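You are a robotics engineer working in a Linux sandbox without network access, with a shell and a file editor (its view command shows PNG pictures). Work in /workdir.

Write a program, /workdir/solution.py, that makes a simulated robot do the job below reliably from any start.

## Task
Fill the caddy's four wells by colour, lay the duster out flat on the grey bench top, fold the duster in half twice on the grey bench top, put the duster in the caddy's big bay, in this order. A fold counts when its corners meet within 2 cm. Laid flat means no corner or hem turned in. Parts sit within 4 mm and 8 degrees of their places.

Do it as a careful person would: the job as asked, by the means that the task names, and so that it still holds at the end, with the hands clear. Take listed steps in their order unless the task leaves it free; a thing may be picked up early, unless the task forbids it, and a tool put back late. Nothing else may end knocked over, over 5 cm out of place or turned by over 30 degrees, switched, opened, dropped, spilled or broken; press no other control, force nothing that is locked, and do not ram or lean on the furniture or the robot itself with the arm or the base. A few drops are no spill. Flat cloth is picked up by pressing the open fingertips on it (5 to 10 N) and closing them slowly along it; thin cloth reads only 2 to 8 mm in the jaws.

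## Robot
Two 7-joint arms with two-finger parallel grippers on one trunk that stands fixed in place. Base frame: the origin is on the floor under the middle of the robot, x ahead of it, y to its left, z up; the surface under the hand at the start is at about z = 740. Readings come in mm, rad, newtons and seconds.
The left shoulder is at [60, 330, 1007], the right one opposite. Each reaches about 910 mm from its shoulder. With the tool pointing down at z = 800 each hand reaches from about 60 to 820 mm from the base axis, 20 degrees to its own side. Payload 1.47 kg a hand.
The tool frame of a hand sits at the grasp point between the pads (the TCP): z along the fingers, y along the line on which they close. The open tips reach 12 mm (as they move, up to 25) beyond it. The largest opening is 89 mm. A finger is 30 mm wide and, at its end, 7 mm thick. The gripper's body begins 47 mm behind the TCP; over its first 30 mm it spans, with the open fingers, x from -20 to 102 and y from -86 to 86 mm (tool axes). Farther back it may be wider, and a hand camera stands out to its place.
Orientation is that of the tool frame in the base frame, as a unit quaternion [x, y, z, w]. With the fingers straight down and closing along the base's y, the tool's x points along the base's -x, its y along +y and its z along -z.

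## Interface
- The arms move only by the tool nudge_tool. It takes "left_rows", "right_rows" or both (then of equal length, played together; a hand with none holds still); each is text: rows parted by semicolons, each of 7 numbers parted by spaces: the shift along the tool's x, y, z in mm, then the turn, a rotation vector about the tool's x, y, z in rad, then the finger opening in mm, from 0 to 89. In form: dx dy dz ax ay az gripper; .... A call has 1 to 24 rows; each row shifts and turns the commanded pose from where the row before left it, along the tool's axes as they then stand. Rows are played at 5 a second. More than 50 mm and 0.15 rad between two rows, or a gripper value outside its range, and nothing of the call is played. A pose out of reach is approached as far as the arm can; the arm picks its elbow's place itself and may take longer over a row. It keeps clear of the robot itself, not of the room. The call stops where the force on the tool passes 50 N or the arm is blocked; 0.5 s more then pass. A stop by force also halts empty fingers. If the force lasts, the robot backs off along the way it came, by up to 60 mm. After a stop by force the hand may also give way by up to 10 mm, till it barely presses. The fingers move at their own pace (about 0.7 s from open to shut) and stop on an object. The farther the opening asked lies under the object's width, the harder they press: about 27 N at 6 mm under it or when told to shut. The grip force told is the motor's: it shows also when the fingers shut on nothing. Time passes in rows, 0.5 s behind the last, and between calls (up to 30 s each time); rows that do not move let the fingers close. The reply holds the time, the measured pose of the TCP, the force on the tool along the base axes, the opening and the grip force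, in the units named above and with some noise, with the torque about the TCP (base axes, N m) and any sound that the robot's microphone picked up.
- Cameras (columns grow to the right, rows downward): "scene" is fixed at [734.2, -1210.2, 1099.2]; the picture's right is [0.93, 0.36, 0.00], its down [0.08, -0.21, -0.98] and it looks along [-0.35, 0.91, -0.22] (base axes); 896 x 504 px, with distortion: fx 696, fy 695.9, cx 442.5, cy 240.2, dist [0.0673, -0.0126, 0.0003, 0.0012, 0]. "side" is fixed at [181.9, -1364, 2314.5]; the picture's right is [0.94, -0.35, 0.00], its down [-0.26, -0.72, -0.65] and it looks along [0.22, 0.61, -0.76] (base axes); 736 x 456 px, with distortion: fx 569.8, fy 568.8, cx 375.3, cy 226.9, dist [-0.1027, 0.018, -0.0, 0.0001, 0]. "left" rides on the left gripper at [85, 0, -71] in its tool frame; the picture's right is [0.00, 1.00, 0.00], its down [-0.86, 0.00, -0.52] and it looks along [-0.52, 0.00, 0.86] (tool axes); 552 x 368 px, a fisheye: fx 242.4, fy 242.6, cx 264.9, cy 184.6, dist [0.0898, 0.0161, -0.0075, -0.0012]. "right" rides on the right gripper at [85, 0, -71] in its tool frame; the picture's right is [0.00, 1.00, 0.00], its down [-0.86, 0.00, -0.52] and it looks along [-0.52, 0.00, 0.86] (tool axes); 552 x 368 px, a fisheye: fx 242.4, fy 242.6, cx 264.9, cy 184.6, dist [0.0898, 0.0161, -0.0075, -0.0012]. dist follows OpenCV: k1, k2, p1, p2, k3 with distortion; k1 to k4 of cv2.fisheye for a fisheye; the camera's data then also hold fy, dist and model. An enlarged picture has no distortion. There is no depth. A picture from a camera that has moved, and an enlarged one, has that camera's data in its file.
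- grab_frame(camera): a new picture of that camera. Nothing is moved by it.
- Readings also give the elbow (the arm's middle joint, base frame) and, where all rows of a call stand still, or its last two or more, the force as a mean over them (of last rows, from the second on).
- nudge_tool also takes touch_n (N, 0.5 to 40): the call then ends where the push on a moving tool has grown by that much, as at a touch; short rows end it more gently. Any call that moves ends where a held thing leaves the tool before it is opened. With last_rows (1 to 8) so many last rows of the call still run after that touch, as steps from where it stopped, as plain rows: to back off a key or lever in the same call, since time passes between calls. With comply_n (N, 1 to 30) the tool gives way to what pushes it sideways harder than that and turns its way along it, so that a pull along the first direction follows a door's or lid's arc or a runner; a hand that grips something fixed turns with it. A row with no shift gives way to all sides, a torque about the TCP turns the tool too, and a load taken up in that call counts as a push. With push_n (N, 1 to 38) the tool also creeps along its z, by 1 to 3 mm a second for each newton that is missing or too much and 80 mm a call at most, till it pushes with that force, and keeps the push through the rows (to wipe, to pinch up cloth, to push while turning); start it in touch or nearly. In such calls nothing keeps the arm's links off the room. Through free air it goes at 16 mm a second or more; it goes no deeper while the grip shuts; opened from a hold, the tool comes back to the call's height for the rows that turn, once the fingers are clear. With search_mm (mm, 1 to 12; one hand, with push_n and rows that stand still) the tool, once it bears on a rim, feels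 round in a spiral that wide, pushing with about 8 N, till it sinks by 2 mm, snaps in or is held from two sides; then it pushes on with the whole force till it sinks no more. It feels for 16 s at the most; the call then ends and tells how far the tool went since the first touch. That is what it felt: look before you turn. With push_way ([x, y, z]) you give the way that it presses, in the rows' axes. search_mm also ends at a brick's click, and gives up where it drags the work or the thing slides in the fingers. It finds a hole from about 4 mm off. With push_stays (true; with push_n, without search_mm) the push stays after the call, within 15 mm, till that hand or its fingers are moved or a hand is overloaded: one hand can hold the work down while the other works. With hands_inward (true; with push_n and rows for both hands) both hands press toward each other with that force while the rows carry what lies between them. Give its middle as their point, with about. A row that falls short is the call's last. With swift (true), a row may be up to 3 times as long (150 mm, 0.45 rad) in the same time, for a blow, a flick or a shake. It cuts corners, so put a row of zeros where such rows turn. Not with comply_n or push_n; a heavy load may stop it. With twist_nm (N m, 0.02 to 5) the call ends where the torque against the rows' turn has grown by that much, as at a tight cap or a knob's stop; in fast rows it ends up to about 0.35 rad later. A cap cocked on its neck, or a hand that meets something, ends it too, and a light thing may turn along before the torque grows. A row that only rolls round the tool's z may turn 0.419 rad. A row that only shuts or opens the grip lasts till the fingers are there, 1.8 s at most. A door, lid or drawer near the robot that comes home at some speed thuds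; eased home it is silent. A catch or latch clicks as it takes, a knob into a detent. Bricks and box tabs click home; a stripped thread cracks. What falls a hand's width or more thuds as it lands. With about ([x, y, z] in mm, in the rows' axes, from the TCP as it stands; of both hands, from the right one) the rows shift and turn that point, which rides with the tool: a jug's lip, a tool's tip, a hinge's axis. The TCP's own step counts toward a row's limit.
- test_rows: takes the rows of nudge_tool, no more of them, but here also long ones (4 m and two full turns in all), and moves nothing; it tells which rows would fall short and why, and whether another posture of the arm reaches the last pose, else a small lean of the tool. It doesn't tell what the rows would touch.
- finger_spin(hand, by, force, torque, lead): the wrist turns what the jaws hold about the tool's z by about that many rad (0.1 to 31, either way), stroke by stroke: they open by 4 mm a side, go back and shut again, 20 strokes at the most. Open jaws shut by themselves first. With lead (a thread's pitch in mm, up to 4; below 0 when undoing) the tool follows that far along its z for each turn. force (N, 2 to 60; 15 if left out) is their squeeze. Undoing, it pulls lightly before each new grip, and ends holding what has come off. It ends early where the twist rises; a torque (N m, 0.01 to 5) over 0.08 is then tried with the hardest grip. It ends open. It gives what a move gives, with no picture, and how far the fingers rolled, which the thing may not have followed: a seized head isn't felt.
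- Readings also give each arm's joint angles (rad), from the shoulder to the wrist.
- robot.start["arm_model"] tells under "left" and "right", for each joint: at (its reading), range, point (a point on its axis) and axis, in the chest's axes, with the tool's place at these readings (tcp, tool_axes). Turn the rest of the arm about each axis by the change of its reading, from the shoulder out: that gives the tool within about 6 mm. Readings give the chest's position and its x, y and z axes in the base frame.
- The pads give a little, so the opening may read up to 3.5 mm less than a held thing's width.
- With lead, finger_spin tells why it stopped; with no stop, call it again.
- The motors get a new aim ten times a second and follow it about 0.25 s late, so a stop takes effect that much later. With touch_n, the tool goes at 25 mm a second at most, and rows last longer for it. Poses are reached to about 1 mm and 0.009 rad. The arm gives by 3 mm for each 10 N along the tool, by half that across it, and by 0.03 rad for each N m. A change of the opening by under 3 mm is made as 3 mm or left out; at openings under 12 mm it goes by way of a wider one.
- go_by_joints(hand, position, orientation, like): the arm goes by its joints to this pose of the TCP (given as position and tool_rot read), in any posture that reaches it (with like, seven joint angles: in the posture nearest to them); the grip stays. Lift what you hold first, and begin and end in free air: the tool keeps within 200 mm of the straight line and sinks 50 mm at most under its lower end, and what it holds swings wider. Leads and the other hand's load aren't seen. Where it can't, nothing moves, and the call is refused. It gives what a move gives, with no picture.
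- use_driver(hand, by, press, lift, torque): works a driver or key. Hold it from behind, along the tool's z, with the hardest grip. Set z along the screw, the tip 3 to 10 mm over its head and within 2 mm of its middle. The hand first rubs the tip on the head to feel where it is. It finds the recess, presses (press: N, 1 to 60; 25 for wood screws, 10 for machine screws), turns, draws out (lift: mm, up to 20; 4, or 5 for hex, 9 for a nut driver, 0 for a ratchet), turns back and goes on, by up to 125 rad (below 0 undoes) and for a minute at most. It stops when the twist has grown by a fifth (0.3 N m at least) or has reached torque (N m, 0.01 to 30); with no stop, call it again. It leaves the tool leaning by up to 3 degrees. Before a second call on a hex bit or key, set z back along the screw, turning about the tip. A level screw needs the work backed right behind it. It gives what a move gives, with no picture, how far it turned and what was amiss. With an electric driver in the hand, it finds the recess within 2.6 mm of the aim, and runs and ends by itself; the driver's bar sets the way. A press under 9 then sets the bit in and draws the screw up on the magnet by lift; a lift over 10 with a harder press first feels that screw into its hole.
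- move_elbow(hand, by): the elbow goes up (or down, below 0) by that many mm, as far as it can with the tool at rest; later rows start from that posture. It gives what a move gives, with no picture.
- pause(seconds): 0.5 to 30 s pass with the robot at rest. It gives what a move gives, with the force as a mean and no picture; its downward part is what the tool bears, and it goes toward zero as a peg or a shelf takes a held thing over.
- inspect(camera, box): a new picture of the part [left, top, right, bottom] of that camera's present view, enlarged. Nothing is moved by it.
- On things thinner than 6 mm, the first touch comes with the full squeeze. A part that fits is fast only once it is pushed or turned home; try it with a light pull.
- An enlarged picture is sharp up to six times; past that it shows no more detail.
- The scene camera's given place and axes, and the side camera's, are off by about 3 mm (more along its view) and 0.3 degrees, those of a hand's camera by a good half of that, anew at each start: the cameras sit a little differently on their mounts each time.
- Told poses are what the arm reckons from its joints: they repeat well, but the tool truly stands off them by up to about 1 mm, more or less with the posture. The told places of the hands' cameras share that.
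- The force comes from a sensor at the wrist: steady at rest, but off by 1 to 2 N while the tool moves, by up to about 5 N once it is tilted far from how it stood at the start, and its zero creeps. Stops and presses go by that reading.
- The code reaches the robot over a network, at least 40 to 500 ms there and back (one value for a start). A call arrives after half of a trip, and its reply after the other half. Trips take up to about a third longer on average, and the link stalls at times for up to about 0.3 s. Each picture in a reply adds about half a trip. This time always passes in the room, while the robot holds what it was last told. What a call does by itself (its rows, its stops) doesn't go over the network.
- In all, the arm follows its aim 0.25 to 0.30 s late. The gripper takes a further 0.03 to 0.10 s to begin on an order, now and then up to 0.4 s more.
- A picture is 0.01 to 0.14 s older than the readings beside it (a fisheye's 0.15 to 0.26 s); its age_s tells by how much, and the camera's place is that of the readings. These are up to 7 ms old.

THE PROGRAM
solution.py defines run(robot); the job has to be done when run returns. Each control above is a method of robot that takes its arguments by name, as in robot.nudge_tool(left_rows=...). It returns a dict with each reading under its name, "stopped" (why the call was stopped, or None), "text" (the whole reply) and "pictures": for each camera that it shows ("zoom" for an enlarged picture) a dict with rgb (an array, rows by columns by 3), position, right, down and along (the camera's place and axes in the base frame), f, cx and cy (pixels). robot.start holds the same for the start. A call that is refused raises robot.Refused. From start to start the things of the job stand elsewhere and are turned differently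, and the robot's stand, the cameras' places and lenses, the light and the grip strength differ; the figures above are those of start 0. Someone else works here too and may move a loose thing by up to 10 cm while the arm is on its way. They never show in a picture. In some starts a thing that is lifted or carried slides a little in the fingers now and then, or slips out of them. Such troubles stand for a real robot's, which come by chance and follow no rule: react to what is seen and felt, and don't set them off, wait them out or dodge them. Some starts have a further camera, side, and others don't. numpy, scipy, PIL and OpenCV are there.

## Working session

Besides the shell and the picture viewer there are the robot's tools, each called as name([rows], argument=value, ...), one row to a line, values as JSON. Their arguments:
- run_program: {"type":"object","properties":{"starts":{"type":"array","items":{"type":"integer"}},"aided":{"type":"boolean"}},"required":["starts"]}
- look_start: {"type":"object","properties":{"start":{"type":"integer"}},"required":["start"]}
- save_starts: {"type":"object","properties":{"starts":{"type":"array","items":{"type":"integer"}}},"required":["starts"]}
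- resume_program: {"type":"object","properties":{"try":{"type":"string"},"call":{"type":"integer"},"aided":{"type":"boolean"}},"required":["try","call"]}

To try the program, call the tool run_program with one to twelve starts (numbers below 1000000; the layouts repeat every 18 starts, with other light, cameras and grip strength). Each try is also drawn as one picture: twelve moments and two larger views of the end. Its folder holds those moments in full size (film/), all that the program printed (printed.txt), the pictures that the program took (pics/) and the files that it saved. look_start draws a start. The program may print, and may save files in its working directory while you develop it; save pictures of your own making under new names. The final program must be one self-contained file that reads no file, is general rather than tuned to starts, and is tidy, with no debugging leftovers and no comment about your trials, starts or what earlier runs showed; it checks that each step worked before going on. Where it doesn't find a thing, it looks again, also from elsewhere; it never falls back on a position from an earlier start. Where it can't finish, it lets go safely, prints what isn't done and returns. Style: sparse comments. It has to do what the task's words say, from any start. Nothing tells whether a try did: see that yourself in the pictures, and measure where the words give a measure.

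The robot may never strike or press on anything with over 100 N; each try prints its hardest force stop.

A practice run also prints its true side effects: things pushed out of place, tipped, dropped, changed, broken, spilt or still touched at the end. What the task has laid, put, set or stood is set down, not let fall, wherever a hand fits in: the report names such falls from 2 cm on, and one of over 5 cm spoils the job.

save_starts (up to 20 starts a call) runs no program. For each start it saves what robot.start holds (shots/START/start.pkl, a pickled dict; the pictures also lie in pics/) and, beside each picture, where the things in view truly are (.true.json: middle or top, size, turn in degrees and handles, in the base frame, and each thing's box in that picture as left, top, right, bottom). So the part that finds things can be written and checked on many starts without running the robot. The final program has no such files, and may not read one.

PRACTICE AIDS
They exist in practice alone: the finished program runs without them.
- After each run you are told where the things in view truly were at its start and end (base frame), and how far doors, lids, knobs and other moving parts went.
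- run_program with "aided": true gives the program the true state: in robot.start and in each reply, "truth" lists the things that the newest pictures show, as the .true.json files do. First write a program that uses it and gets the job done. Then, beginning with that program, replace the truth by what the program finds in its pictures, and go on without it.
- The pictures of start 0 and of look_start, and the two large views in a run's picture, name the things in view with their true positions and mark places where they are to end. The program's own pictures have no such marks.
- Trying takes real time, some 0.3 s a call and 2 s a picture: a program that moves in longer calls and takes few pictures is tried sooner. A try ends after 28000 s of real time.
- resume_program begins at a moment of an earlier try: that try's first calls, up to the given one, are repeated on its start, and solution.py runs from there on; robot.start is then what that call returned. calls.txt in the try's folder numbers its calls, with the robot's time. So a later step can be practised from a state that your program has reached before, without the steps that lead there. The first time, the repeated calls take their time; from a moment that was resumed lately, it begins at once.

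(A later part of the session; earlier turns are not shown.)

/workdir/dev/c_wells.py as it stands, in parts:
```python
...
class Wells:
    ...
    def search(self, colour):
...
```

```bash
cd /workdir; cat > dev/rows.py <<'EOF'
import sys,glob,cv2,numpy as np,os,re
# rows.py cell maxcols pattern-exclude run dirs...
cell,cols,ex=int(sys.argv[1]),int(sys.argv[2]),sys.argv[3]
rows=[]
for r in sys.argv[4:]:
    fs=[f for f in sorted(glob.glob(r+'/v*.png')) if not re.search(ex,os.path.basename(f))]
    for k in range(0,len(fs),cols):
        c=np.zeros((cell,cols*cell,3),np.uint8)
        for j,f in enumerate(fs[k:k+cols]):
            a=cv2.imread(f); s=cell/max(a.shape[:2]); a=cv2.resize(a,None,fx=s,fy=s,interpolation=cv2.INTER_AREA)[:cell,:cell]
            cv2.putText(a,r.split('start')[-1]+':'+os.path.basename(f)[4:-4],(2,12),0,0.42,(0,255,255),1)
            c[:a.shape[0],j*cell:j*cell+a.shape[1]]=a
        rows.append(c)
cv2.imwrite('/workdir/v/a.png',np.vstack(rows))
EOF
python3 dev/rows.py 180 10 hang runs/013_start*; for r in runs/013_start*; do echo == $r; grep -E "after|trailed|!|carried [a-z]" $r/log.txt | sed 's/| TRUE.*//' | cut -c1-150; done
```

```text
== runs/013_start0
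[13 40s 157w] trailed 304.7 0.93 (60.0 68.0) 2.20 
[26 82s 295w] trailed 289.8 0.85 (66.0 74.0) 2.20 
[39 118s 419w] trailed 320.5 0.01 (314.0 186.0) 2.20 
[54 158s 566w] trailed 346.0 0.01 (178.0 104.0) 3.00 
[67 191s 701w] trailed 273.5 0.23 (160.0 38.0) 1.90 
[80 224s 824w] trailed 311.5 0.01 (202.0 150.0) 2.20 
[94 258s 950w]    ! nudge_tool right hand out of reach, approached as far as the arm can: row 11 (row 11: the arm would meet the other arm; short by 4
[95 261s 952w] trailed 302.3 0.84 (56.0 62.0) 2.20 
[108 287s 1017w]    ! low elbow left (235.0 89.9 999.0)
[109 291s 1023w]    ! low elbow left (234.0 89.0 994.0)
[110 293s 1051w]    ! low elbow left (234.2 88.9 995.1)
[114 309s 1101w]    ! low elbow left (234.9 90.9 979.0)
[115 315s 1111w]    ! nudge_tool right hand out of reach, approached as far as the arm can: row 10 (row 10: the arm would meet the other arm; short by
[115 315s 1111w]    ! low elbow left (234.9 90.9 979.0)
[116 317s 1113w] trailed 322.8 0.90 (96.0 70.0) 3.00 
[117 317s 1118w]    ! low elbow left (234.9 90.9 979.0)
[118 319s 1121w]    ! low elbow left (289.1 150.0 947.0)
[119 321s 1123w]    ! nudge_tool right hand out of reach, approached as far as the arm can: row 1 (row 1: the arm would meet the other arm; short by 2
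[119 321s 1123w]    ! low elbow left (282.9 143.0 943.0)
[121 322s 1131w]    ! low elbow left (131.2 59.8 904.0)
[122 328s 1138w]    ! low elbow left (118.0 48.1 931.1)
[123 330s 1167w]    ! low elbow left (117.0 48.0 931.1)
[124 338s 1173w]    ! low elbow left (117.1 47.9 932.0)
[125 339s 1177w]    ! nudge_tool left hand out of reach, approached as far as the arm can: row 5 (row 5: the arm would meet the other arm; short by 9.
[125 339s 1177w]    ! low elbow left (136.9 42.8 1032.9)
[129 348s 1195w]    ! low elbow left (232.2 87.9 983.8)
[130 354s 1201w]    ! low elbow left (232.0 88.0 983.2)
[131 356s 1208w]    ! low elbow left (230.0 87.0 979.2)
[132 358s 1288w]    ! low elbow left (229.0 86.0 982.0)
[136 379s 1356w]    ! low elbow left (254.8 106.9 977.2)
[137 384s 1367w]    ! low elbow left (255.0 107.0 975.0)
[141 392s 1387w]    ! low elbow left (248.2 99.9 982.9)
[142 397s 1395w]    ! low elbow left (248.2 99.9 982.9)
[143 399s 1404w]    ! low elbow left (246.2 100.0 976.0)
[144 401s 1488w]    ! low elbow left (245.0 99.0 978.1)
[148 420s 1590w]    ! low elbow left (254.1 107.2 972.0)
[149 425s 1604w]    ! low elbow left (254.1 107.2 972.0)
[150 428s 1609w]    ! low elbow left (270.9 123.9 1047.9)
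[153 433s 1622w]    ! low elbow left (241.1 96.1 976.2)
[154 438s 1629w]    ! low elbow left (241.1 96.1 976.2)
[155 440s 1637w]    ! low elbow left (240.0 96.0 970.0)
[156 442s 1694w]    ! low elbow left (239.0 95.0 970.9)
[160 459s 1750w]    ! low elbow left (252.9 105.0 981.1)
[161 464s 1781w]    ! low elbow left (253.0 105.0 980.0)
[165 477s 1798w]    ! low elbow left (52.9 32.9 992.1)
[166 480s 1803w]    ! low elbow left (52.0 33.0 987.9)
[167 482s 1829w]    ! low elbow left (50.9 32.8 989.0)
[172 502s 1896w]    ! nudge_tool right hand out of reach, approached as far as the arm can: row 10 (row 10: the arm would meet the other arm; short by
[173 505s 1898w] trailed 306.8 0.00 (66.0 52.0) 2.20 
[175 507s 1908w]    ! low elbow left (280.1 131.9 972.8)
[176 509s 1913w]    ! low elbow left (182.8 59.1 1002.1)
[178 512s 1919w]    ! low elbow left (163.0 52.9 972.9)
[179 515s 1926w]    ! low elbow left (159.9 51.0 980.2)
[180 518s 1959w]    ! low elbow left (158.0 50.1 978.9)
[185 538s 2029w]    ! nudge_tool right hand out of reach, approached as far as the arm can: row 10 (row 10: the arm would meet the other arm; short by
[186 541s 2031w] trailed 284.8 0.00 (108.0 200.0) 1.90 
[188 543s 2044w]    ! low elbow left (282.0 133.0 980.0)
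[189 545s 2050w]    ! low elbow left (179.0 56.9 1002.0)
[191 549s 2055w]    ! low elbow left (162.9 52.0 977.0)
[192 552s 2060w]    ! low elbow left (162.0 51.9 972.1)
[193 554s 2077w]    ! low elbow left (161.1 51.9 971.9)
[197 564s 2155w]    ! low elbow left (233.9 88.9 997.9)
[198 570s 2176w]    ! nudge_tool right hand out of reach, approached as far as the arm can: row 10 (row 10: the arm would meet the other arm; short by
[198 570s 2176w]    ! low elbow left (233.9 88.9 997.9)
[199 573s 2179w] trailed 250.1 0.15 (48.0 46.0) 3.00 
[200 573s 2187w]    ! low elbow left (234.0 88.0 997.9)
[201 574s 2193w]    ! low elbow left (286.0 142.0 957.1)
[202 576s 2198w]    ! low elbow left (186.0 60.0 1003.0)
== runs/013_start10
[13 38s 134w] trailed 259.2 0.02 (170.0 54.0) 2.40 
[26 73s 261w] trailed 276.0 0.45 (38.0 54.0) 2.00 
[39 110s 386w] trailed 308.8 0.02 (48.0 16.0) 2.40 
[54 147s 517w] trailed 340.9 0.01 (58.0 68.0) 2.40 
[67 180s 650w] trailed 289.9 0.63 (40.0 152.0) 2.40 
[80 211s 755w] trailed 312.5 0.00 (38.0 110.0) 2.00 
[95 248s 885w] trailed 252.7 0.96 (138.0 146.0) 1.50 
[107 278s 948w]    ! nudge_tool the left forearm leant on something, up to 35 N / stopped in row 13 (left hand): the arm was blocked; the commanded po
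[108 281s 950w]    ! nudge_tool the left forearm leant on something, up to 12 N
== runs/013_start11
[13 41s 133w] trailed 257.1 0.18 (38.0 124.0) 2.40 
[26 85s 297w] trailed 203.0 0.19 (38.0 94.0) 2.40 
[39 125s 443w] trailed 251.7 0.83 (100.0 76.0) 2.40 
== runs/013_start12
[13 33s 118w] trailed 274.3 0.00 (182.0 46.0) 2.50 
[26 70s 251w] trailed 294.7 0.87 (68.0 66.0) 3.70 
[39 101s 361w] trailed 277.9 0.00 (54.0 54.0) 1.90 
[85 198s 637w]    ! nudge_tool right hand out of reach, approached as far as the arm can: row 10 (row 10: the arm would meet the other arm; short by 1
[86 201s 639w] trailed 317.6 0.05 (14.0 46.0) 1.90 
[88 203s 645w]    ! nudge_tool left hand out of reach, approached as far as the arm can: row 2 (row 2: the arm would meet the other arm; short by 9.0 
[91 207s 657w]    ! low elbow left (72.0 33.2 1030.0)
[92 210s 664w]    ! low elbow left (73.2 33.1 1025.0)
[93 212s 702w]    ! low elbow left (72.0 33.2 1025.9)
[97 226s 757w]    ! low elbow left (214.1 78.1 1041.8)
[98 232s 769w]    ! nudge_tool right hand out of reach, approached as far as the arm can: row 10 (row 10: the arm would meet the other arm; short by 1
[98 232s 769w]    ! low elbow left (212.9 76.9 1042.0)
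[99 234s 771w] trailed 255.3 0.90 (104.0 46.0) 2.50 
[100 234s 776w]    ! low elbow left (214.1 77.0 1042.1)
[101 236s 783w]    ! nudge_tool left hand out of reach, approached as far as the arm can: row 3 (row 3: the arm would meet the other arm; short by 10.
[101 236s 783w]    ! low elbow left (247.2 101.9 961.9)
[104 241s 795w]    ! low elbow left (15.0 37.1 977.0)
[105 244s 802w]    ! low elbow left (12.1 38.1 975.1)
[106 246s 819w]    ! low elbow left (9.80 38.0 976.1)
[111 262s 891w]    ! nudge_tool right hand out of reach, approached as far as the arm can: row 10 (row 10: the arm would meet the other arm; short by 
[112 265s 893w] trailed 279.8 0.46 (76.0 224.0) 1.90 
[113 265s 899w]    ! nudge_tool right hand out of reach, approached as far as the arm can: row 1 (row 1: the arm would meet the other arm; short by 27
[114 266s 909w]    ! nudge_tool right hand out of reach, approached as far as the arm can: row 10 (row 10: the arm would meet the other arm; short by 
[115 269s 912w]    ! nudge_tool right hand out of reach, approached as far as the arm can: row 1 (row 1: the arm would meet the other arm; short by 4.
[116 270s 915w]    ! nudge_tool right hand out of reach, approached as far as the arm can: row 1 (row 1: the arm would meet the other arm; short by 4.
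[117 271s 918w]    ! nudge_tool right hand out of reach, approached as far as the arm can: row 1 (row 1: the arm would meet the other arm; short by 4.
[118 272s 920w]    ! nudge_tool right hand out of reach, approached as far as the arm can: row 1 (row 1: the arm would meet the other arm; short by 4.
[119 272s 923w]    ! nudge_tool right hand out of reach, approached as far as the arm can: row 1 (row 1: the arm would meet the robot's body; short by
[120 273s 933w]    ! nudge_tool right hand out of reach, approached as far as the arm can: row 5 (row 5: the arm would meet the other arm; short by 27
[120 273s 933w]    ! low elbow left (224.9 91.9 937.9)
[121 276s 937w]    ! nudge_tool right hand out of reach, approached as far as the arm can: row 2 (row 2: the arm would meet the other arm; short by 20
[121 276s 937w]    ! low elbow left (176.1 70.0 920.0)
[122 277s 941w]    ! low elbow left (177.1 70.0 920.0)
[123 278s 945w]    ! low elbow left (176.1 69.9 919.9)
[124 279s 957w]    ! low elbow left (176.1 70.1 920.8)
[126 288s 998w]    ! low elbow left (104.1 37.9 970.9)
[127 291s 1003w]    ! low elbow left (104.1 37.9 970.9)
[128 293s 1007w]    ! low elbow left (124.1 40.9 1037.1)
[129 294s 1011w]    ! low elbow left (67.0 35.0 1045.0)
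[131 297s 1018w]    ! low elbow left (141.0 46.0 968.0)
[132 301s 1027w]    ! low elbow left (137.2 45.1 972.0)
[133 303s 1047w]    ! low elbow left (135.0 43.9 972.0)
[136 312s 1099w]    ! low elbow left (218.0 79.0 985.9)
[137 317s 1114w]    ! low elbow left (218.0 79.0 985.9)
[138 320s 1116w] trailed 149.7 0.24 (84.0 72.0) 2.80 
[139 320s 1122w]    ! low elbow left (219.0 79.0 984.9)
[140 322s 1128w]    ! nudge_tool left hand out of reach, approached as far as the arm can: row 3 (row 3: the arm would meet the other arm; short by 19
[140 322s 1128w]    ! low elbow left (240.0 95.9 972.0)
[141 323s 1132w]    ! low elbow left (124.1 38.8 1016.2)
[143 326s 1138w]    ! low elbow left (168.3 53.8 977.0)
[144 330s 1145w]    ! low elbow left (165.9 53.9 971.3)
[145 332s 1169w]    ! low elbow left (165.0 53.9 972.0)
[149 348s 1221w]    ! low elbow left (216.1 78.0 979.2)
[150 353s 1231w]    ! low elbow left (217.1 78.1 979.0)
[151 356s 1232w] trailed 291.8 0.06 (42.0 68.0) 1.90 
[152 356s 1236w]    ! low elbow left (217.1 78.1 979.0)
[153 358s 1241w]    ! nudge_tool left hand out of reach, approached as far as the arm can: row 3 (row 3: the arm would meet the other arm; short by 18
[153 358s 1241w]    ! low elbow left (237.8 92.9 980.1)
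[154 359s 1243w]    ! nudge_tool right hand out of reach, approached as far as the arm can: row 1 (row 1: the arm would meet the other arm; short by 2
[154 359s 1243w]    ! low elbow left (228.1 85.1 986.9)
[156 361s 1247w]    ! low elbow left (167.0 52.9 1026.0)
[158 364s 1252w]    ! low elbow left (116.0 39.1 977.0)
[159 368s 1259w]    ! low elbow left (113.9 40.0 971.1)
[160 370s 1273w]    ! low elbow left (113.8 39.1 971.0)
[164 380s 1334w]    ! low elbow left (215.9 77.0 990.1)
[165 386s 1349w]    ! low elbow left (216.1 77.0 991.0)
[166 389s 1351w] trailed 278.2 0.18 (54.0 54.0) 1.90 
[167 389s 1356w]    ! low elbow left (216.1 77.0 991.0)
[168 390s 1362w]    ! nudge_tool left hand out of reach, approached as far as the arm can: row 3 (row 3: the arm would meet the other arm; short by 19
[168 390s 1362w]    ! low elbow left (237.9 92.9 977.0)
[169 392s 1368w]    ! low elbow left (121.0 39.2 1019.0)
[171 395s 1371w]    ! low elbow left (149.9 49.0 1046.0)
[173 397s 1379w]    ! low elbow left (224.9 83.0 988.9)
[174 400s 1387w]    ! low elbow left (224.1 82.8 985.0)
[175 402s 1404w]    ! low elbow left (225.2 83.1 987.1)
[179 413s 1481w]    ! low elbow left (215.9 78.0 983.1)
[180 418s 1497w]    ! low elbow left (215.9 78.0 983.1)
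[181 422s 1499w] trailed 299.8 0.00 (72.0 122.0) 2.80 
[182 422s 1504w]    ! low elbow left (215.9 78.0 983.1)
[183 423s 1509w]    ! nudge_tool left hand out of reach, approached as far as the arm can: row 3 (row 3: the arm would meet the other arm; short by 18
[183 423s 1509w]    ! low elbow left (235.1 89.9 987.0)
[184 424s 1516w]    ! low elbow left (125.0 40.1 1017.0)
[186 428s 1524w]    ! low elbow left (58.9 32.9 982.2)
[187 432s 1532w]    ! low elbow left (58.2 33.9 975.9)
[188 434s 1581w]    ! low elbow left (57.1 34.1 975.8)
[192 449s 1644w]    ! low elbow left (214.9 76.0 994.0)
[193 454s 1657w]    ! low elbow left (214.9 76.0 994.0)
[194 458s 1659w] trailed 280.8 0.50 (44.0 110.0) 1.90 
[195 458s 1666w]    ! low elbow left (214.9 76.0 994.0)
[196 459s 1671w]    ! nudge_tool left hand out of reach, approached as far as the arm can: row 3 (row 3: the arm would meet the other arm; short by 19
[196 459s 1671w]    ! low elbow left (233.1 89.0 987.9)
[197 460s 1676w]    ! low elbow left (125.0 40.1 1019.1)
[199 464s 1684w]    ! low elbow left (41.0 34.1 977.8)
[200 468s 1692w]    ! low elbow left (39.1 35.1 973.0)
[201 470s 1723w]    ! low elbow left (38.0 34.9 975.0)
[205 484s 1786w]    ! low elbow left (213.9 75.0 999.0)
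[206 489s 1799w]    ! nudge_tool right hand out of reach, approached as far as the arm can: row 11 (row 11: the arm would meet the other arm; short by
[206 489s 1799w]    ! low elbow left (214.0 75.0 1000.1)
[207 492s 1801w] trailed 272.0 0.73 (48.0 98.0) 2.50 
[208 492s 1807w]    ! nudge_tool right hand out of reach, approached as far as the arm can: row 1 (row 1: the arm would meet the other arm; short by 2
[208 492s 1807w]    ! low elbow left (214.0 75.0 1000.1)
[209 494s 1816w]    ! nudge_tool right hand out of reach, approached as far as the arm can: row 9 (row 9: the arm would meet the other arm; short by 4
[209 494s 1816w]    ! low elbow left (214.0 75.0 1000.1)
[210 496s 1819w]    ! nudge_tool right hand out of reach, approached as far as the arm can: row 1 (row 1: the arm would meet the other arm; short by 4
[210 496s 1819w]    ! low elbow left (214.0 75.0 1000.1)
[211 497s 1822w]    ! nudge_tool right hand out of reach, approached as far as the arm can: row 1 (row 1: the arm would meet the other arm; short by 4
[211 497s 1822w]    ! low elbow left (214.0 75.0 1000.1)
[212 498s 1826w]    ! nudge_tool right hand out of reach, approached as far as the arm can: row 1 (row 1: the arm would meet the other arm; short by 4
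[212 498s 1826w]    ! low elbow left (214.0 75.0 1000.1)
[213 499s 1829w]    ! nudge_tool right hand out of reach, approached as far as the arm can: row 1 (row 1: the arm would meet the other arm; short by 4
[213 499s 1829w]    ! low elbow left (214.0 75.0 1000.1)
[214 500s 1835w]    ! nudge_tool right hand out of reach, approached as far as the arm can: row 1 (row 1: the arm would meet the robot's body; short b
[214 500s 1835w]    ! low elbow left (214.0 75.0 1000.1)
[215 501s 1844w]    ! nudge_tool right hand out of reach, approached as far as the arm can: row 4 (row 4: the arm would meet the other arm; short by 2
[215 501s 1844w]    ! low elbow left (226.0 99.0 917.8)
[216 503s 1851w]    ! nudge_tool right hand out of reach, approached as far as the arm can: row 2 (row 2: the arm would meet the other arm; short by 1
[216 503s 1851w]    ! low elbow left (179.0 79.2 899.9)
[217 505s 1855w]    ! nudge_tool the left forearm leant on something, up to 4 N
[217 505s 1855w]    ! low elbow left (179.0 79.2 899.9)
[218 506s 1859w]    ! nudge_tool right hand out of reach, approached as far as the arm can: row 3 (row 3: the arm would meet the other arm; short by 1
[218 506s 1859w]    ! low elbow left (180.1 79.0 900.0)
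[219 507s 1871w]    ! low elbow left (178.9 78.8 900.0)
[220 510s 1876w]    ! low elbow left (178.9 78.8 900.0)
[221 512s 1878w]    ! low elbow left (191.1 63.0 1027.1)
== runs/013_start13
[12 37s 129w] trailed 281.5 0.04 (54.0 140.0) 2.30 
[25 72s 263w] trailed 320.5 0.71 (40.0 60.0) 1.60 
[38 103s 368w] trailed 286.1 0.36 (48.0 40.0) 2.00 
[53 141s 515w] trailed 315.9 0.76 (66.0 66.0) 5.10 
[66 172s 624w] trailed 300.9 0.03 (68.0 186.0) 2.00 
[79 203s 740w] trailed 292.4 0.56 (38.0 162.0) 2.30 
[80 203s 756w]    ! low elbow right (334.0 -215.0 1023.8)
[81 207s 764w]    ! low elbow right (333.1 -213.0 1015.1)
[82 209s 785w]    ! low elbow right (329.9 -205.8 1010.7)
[85 218s 840w]    ! low elbow right (342.1 -243.0 1042.1)
[86 223s 844w]    ! low elbow right (342.9 -243.8 1043.2)
[103 265s 973w]    ! low elbow right (350.9 -281.9 1042.9)
[104 267s 979w]    ! low elbow right (350.9 -281.9 1042.9)
[105 269s 990w]    ! low elbow right (351.1 -279.9 1044.0)
[109 278s 1035w]    ! low elbow right (347.2 -262.0 1047.0)
[110 282s 1043w]    ! low elbow right (347.1 -258.0 1037.9)
[115 296s 1064w]    ! low elbow right (349.9 -277.1 1043.9)
[116 298s 1071w]    ! low elbow right (349.9 -277.1 1043.9)
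[117 300s 1084w]    ! low elbow right (350.0 -271.1 1043.0)
[122 315s 1137w]    ! low elbow right (343.1 -246.9 1048.1)
[141 362s 1276w]    ! nudge_tool stopped in row 24 (left hand): the held thing left the tool; the commanded pose is now the measured one
[141 368s 1276w] carried stopped in row 24 (left hand): the held thing left the tool; (0.00) ([ 0.1 -0.3  0.2])
[156 407s 1418w] trailed 283.4 0.25 (36.0 72.0) 2.70 
[167 429s 1534w]    ! nudge_tool the left forearm leant on something, up to 37 N / stopped in row 23 (left hand): the arm was blocked (forearm on some
[167 434s 1534w] carried stopped in row 23 (left hand): the arm was blocked (forearm  (2.30) ([-0.1 -0.1  0.4])
[168 434s 1540w]    ! nudge_tool the left forearm leant on something, up to 9 N
[169 436s 1544w]    ! nudge_tool the left forearm leant on something, up to 17 N
== runs/013_start15
[13 35s 115w] trailed 263.4 0.00 (12.0 56.0) 1.90 
[26 67s 239w] trailed 247.1 0.77 (42.0 50.0) 1.90 
[34 88s 315w]    ! nudge_tool stopped in row 4 (left hand): the held thing left the tool; the commanded pose is now the measured one
[34 89s 315w] carried stopped in row 4 (left hand): the held thing left the tool;  (0.00) ([-0.3  0.1 -0.7])
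[48 120s 419w] trailed 297.0 0.94 (144.0 146.0) 1.90 
[111 278s 791w] trailed 370.5 0.92 (146.0 164.0) 1.10 
[112 278s 803w]    ! low elbow right (337.0 -228.1 1041.8)
[113 282s 810w]    ! low elbow right (337.1 -225.2 1033.0)
[114 284s 852w]    ! low elbow right (336.0 -222.0 1030.1)
[115 293s 858w]    ! nudge_tool stopped in row 4 (right hand): the held thing left the tool; the commanded pose is now the measured one
[115 295s 858w] carried stopped in row 4 (right hand): the held thing left the tool; (1.10 0.00) ([ 0.5 -0.5 -0.9] [0.2 0.6 0.2])
== runs/013_start3
[13 37s 141w] trailed 297.5 0.89 (52.0 64.0) 1.60 
[41 102s 346w]    ! nudge_tool left hand out of reach, approached as far as the arm can: row 7 (row 7: the arm would meet the other arm; short by 29.0
[42 104s 355w]    ! nudge_tool left hand out of reach, approached as far as the arm can: row 8 (row 8: the arm would meet the other arm; short by 0.0 
[47 115s 401w] trailed 288.4 0.00 (172.0 72.0) 2.00 
[60 148s 516w] trailed 294.2 0.94 (110.0 62.0) 2.00 
== runs/013_start9
[13 38s 141w] trailed 284.0 0.86 (76.0 42.0) 2.80 
[26 70s 277w] trailed 310.5 0.86 (60.0 68.0) 2.00 
[39 106s 395w] trailed 341.9 0.26 (14.0 84.0) 2.50 
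[58 146s 523w]    ! nudge_tool the left forearm leant on something, up to 76 N / hardest press of base, trunk or arm so far: 73 N / stopped in row 15 
[59 152s 525w]    ! nudge_tool the left forearm leant on something, up to 48 N / hardest press of base, trunk or arm so far: 73 N / stopped in row 2 (
[61 153s 531w]    ! nudge_tool the left forearm leant on something, up to 36 N / hardest press of base, trunk or arm so far: 73 N
[63 156s 537w]    ! nudge_tool hardest press of base, trunk or arm so far: 73 N
[64 161s 543w]    ! nudge_tool hardest press of base, trunk or arm so far: 73 N / stopped in row 7 (left hand): the force on the tool changed by as mu
[65 163s 549w]    ! nudge_tool hardest press of base, trunk or arm so far: 73 N / stopped in row 7 (right hand): the force on the tool changed by as m
[66 165s 578w]    ! nudge_tool hardest press of base, trunk or arm so far: 73 N
[67 174s 592w]    ! nudge_tool hardest press of base, trunk or arm so far: 73 N
[68 177s 600w]    ! nudge_tool hardest press of base, trunk or arm so far: 73 N
[70 180s 623w]    ! nudge_tool hardest press of base, trunk or arm so far: 73 N
[71 185s 639w]    ! nudge_tool hardest press of base, trunk or arm so far: 73 N
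[72 188s 643w]    ! nudge_tool hardest press of base, trunk or arm so far: 73 N
[73 190s 647w]    ! nudge_tool hardest press of base, trunk or arm so far: 73 N
[75 193s 654w]    ! nudge_tool hardest press of base, trunk or arm so far: 73 N
[76 198s 659w]    ! nudge_tool hardest press of base, trunk or arm so far: 73 N / stopped in row 8 (right hand): the force on the tool changed by as m
[77 200s 665w]    ! nudge_tool hardest press of base, trunk or arm so far: 73 N / stopped in row 7 (left hand): the force on the tool changed by as mu
[78 202s 695w]    ! nudge_tool hardest press of base, trunk or arm so far: 73 N
[79 211s 712w]    ! nudge_tool hardest press of base, trunk or arm so far: 73 N
[80 215s 720w]    ! nudge_tool hardest press of base, trunk or arm so far: 73 N
[82 217s 743w]    ! nudge_tool hardest press of base, trunk or arm so far: 73 N
[83 222s 756w]    ! nudge_tool hardest press of base, trunk or arm so far: 73 N
[84 226s 760w]    ! nudge_tool hardest press of base, trunk or arm so far: 73 N
[85 228s 764w]    ! nudge_tool hardest press of base, trunk or arm so far: 73 N
[87 231s 771w]    ! nudge_tool hardest press of base, trunk or arm so far: 73 N
[88 235s 776w]    ! nudge_tool hardest press of base, trunk or arm so far: 73 N / stopped in row 7 (right hand): the force on the tool changed by as m
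[89 237s 782w]    ! nudge_tool hardest press of base, trunk or arm so far: 73 N / stopped in row 7 (left hand): the force on the tool changed by as mu
[90 239s 814w]    ! nudge_tool hardest press of base, trunk or arm so far: 73 N
[91 248s 828w]    ! nudge_tool hardest press of base, trunk or arm so far: 73 N
[92 251s 837w]    ! nudge_tool hardest press of base, trunk or arm so far: 73 N
[94 254s 862w]    ! nudge_tool hardest press of base, trunk or arm so far: 73 N
[95 259s 876w]    ! nudge_tool hardest press of base, trunk or arm so far: 73 N
[96 262s 881w]    ! nudge_tool hardest press of base, trunk or arm so far: 73 N
[97 264s 886w]    ! nudge_tool hardest press of base, trunk or arm so far: 73 N
[99 268s 893w]    ! nudge_tool hardest press of base, trunk or arm so far: 73 N
[100 272s 899w]    ! nudge_tool hardest press of base, trunk or arm so far: 73 N / stopped in row 8 (left hand): the force on the tool changed by as m
[101 274s 907w]    ! nudge_tool hardest press of base, trunk or arm so far: 73 N / stopped in row 7 (right hand): the force on the tool changed by as 
[102 276s 935w]    ! nudge_tool hardest press of base, trunk or arm so far: 73 N
[103 284s 949w]    ! nudge_tool hardest press of base, trunk or arm so far: 73 N
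[104 287s 959w]    ! nudge_tool hardest press of base, trunk or arm so far: 73 N
[106 290s 981w]    ! nudge_tool hardest press of base, trunk or arm so far: 73 N
[107 295s 991w]    ! nudge_tool hardest press of base, trunk or arm so far: 73 N
[108 298s 995w]    ! nudge_tool hardest press of base, trunk or arm so far: 73 N
[109 299s 999w]    ! nudge_tool hardest press of base, trunk or arm so far: 73 N
[111 303s 1006w]    ! nudge_tool hardest press of base, trunk or arm so far: 73 N
[112 307s 1010w]    ! nudge_tool hardest press of base, trunk or arm so far: 73 N / stopped in row 8 (right hand): the force on the tool changed by as
[113 309s 1016w]    ! nudge_tool hardest press of base, trunk or arm so far: 73 N / stopped in row 8 (left hand): the force on the tool changed by as 
[114 311s 1044w]    ! nudge_tool hardest press of base, trunk or arm so far: 73 N
[115 319s 1059w]    ! nudge_tool hardest press of base, trunk or arm so far: 73 N
[116 323s 1068w]    ! nudge_tool hardest press of base, trunk or arm so far: 73 N
[118 325s 1088w]    ! nudge_tool hardest press of base, trunk or arm so far: 73 N
[119 330s 1096w]    ! nudge_tool hardest press of base, trunk or arm so far: 73 N
[120 333s 1100w]    ! nudge_tool hardest press of base, trunk or arm so far: 73 N
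```

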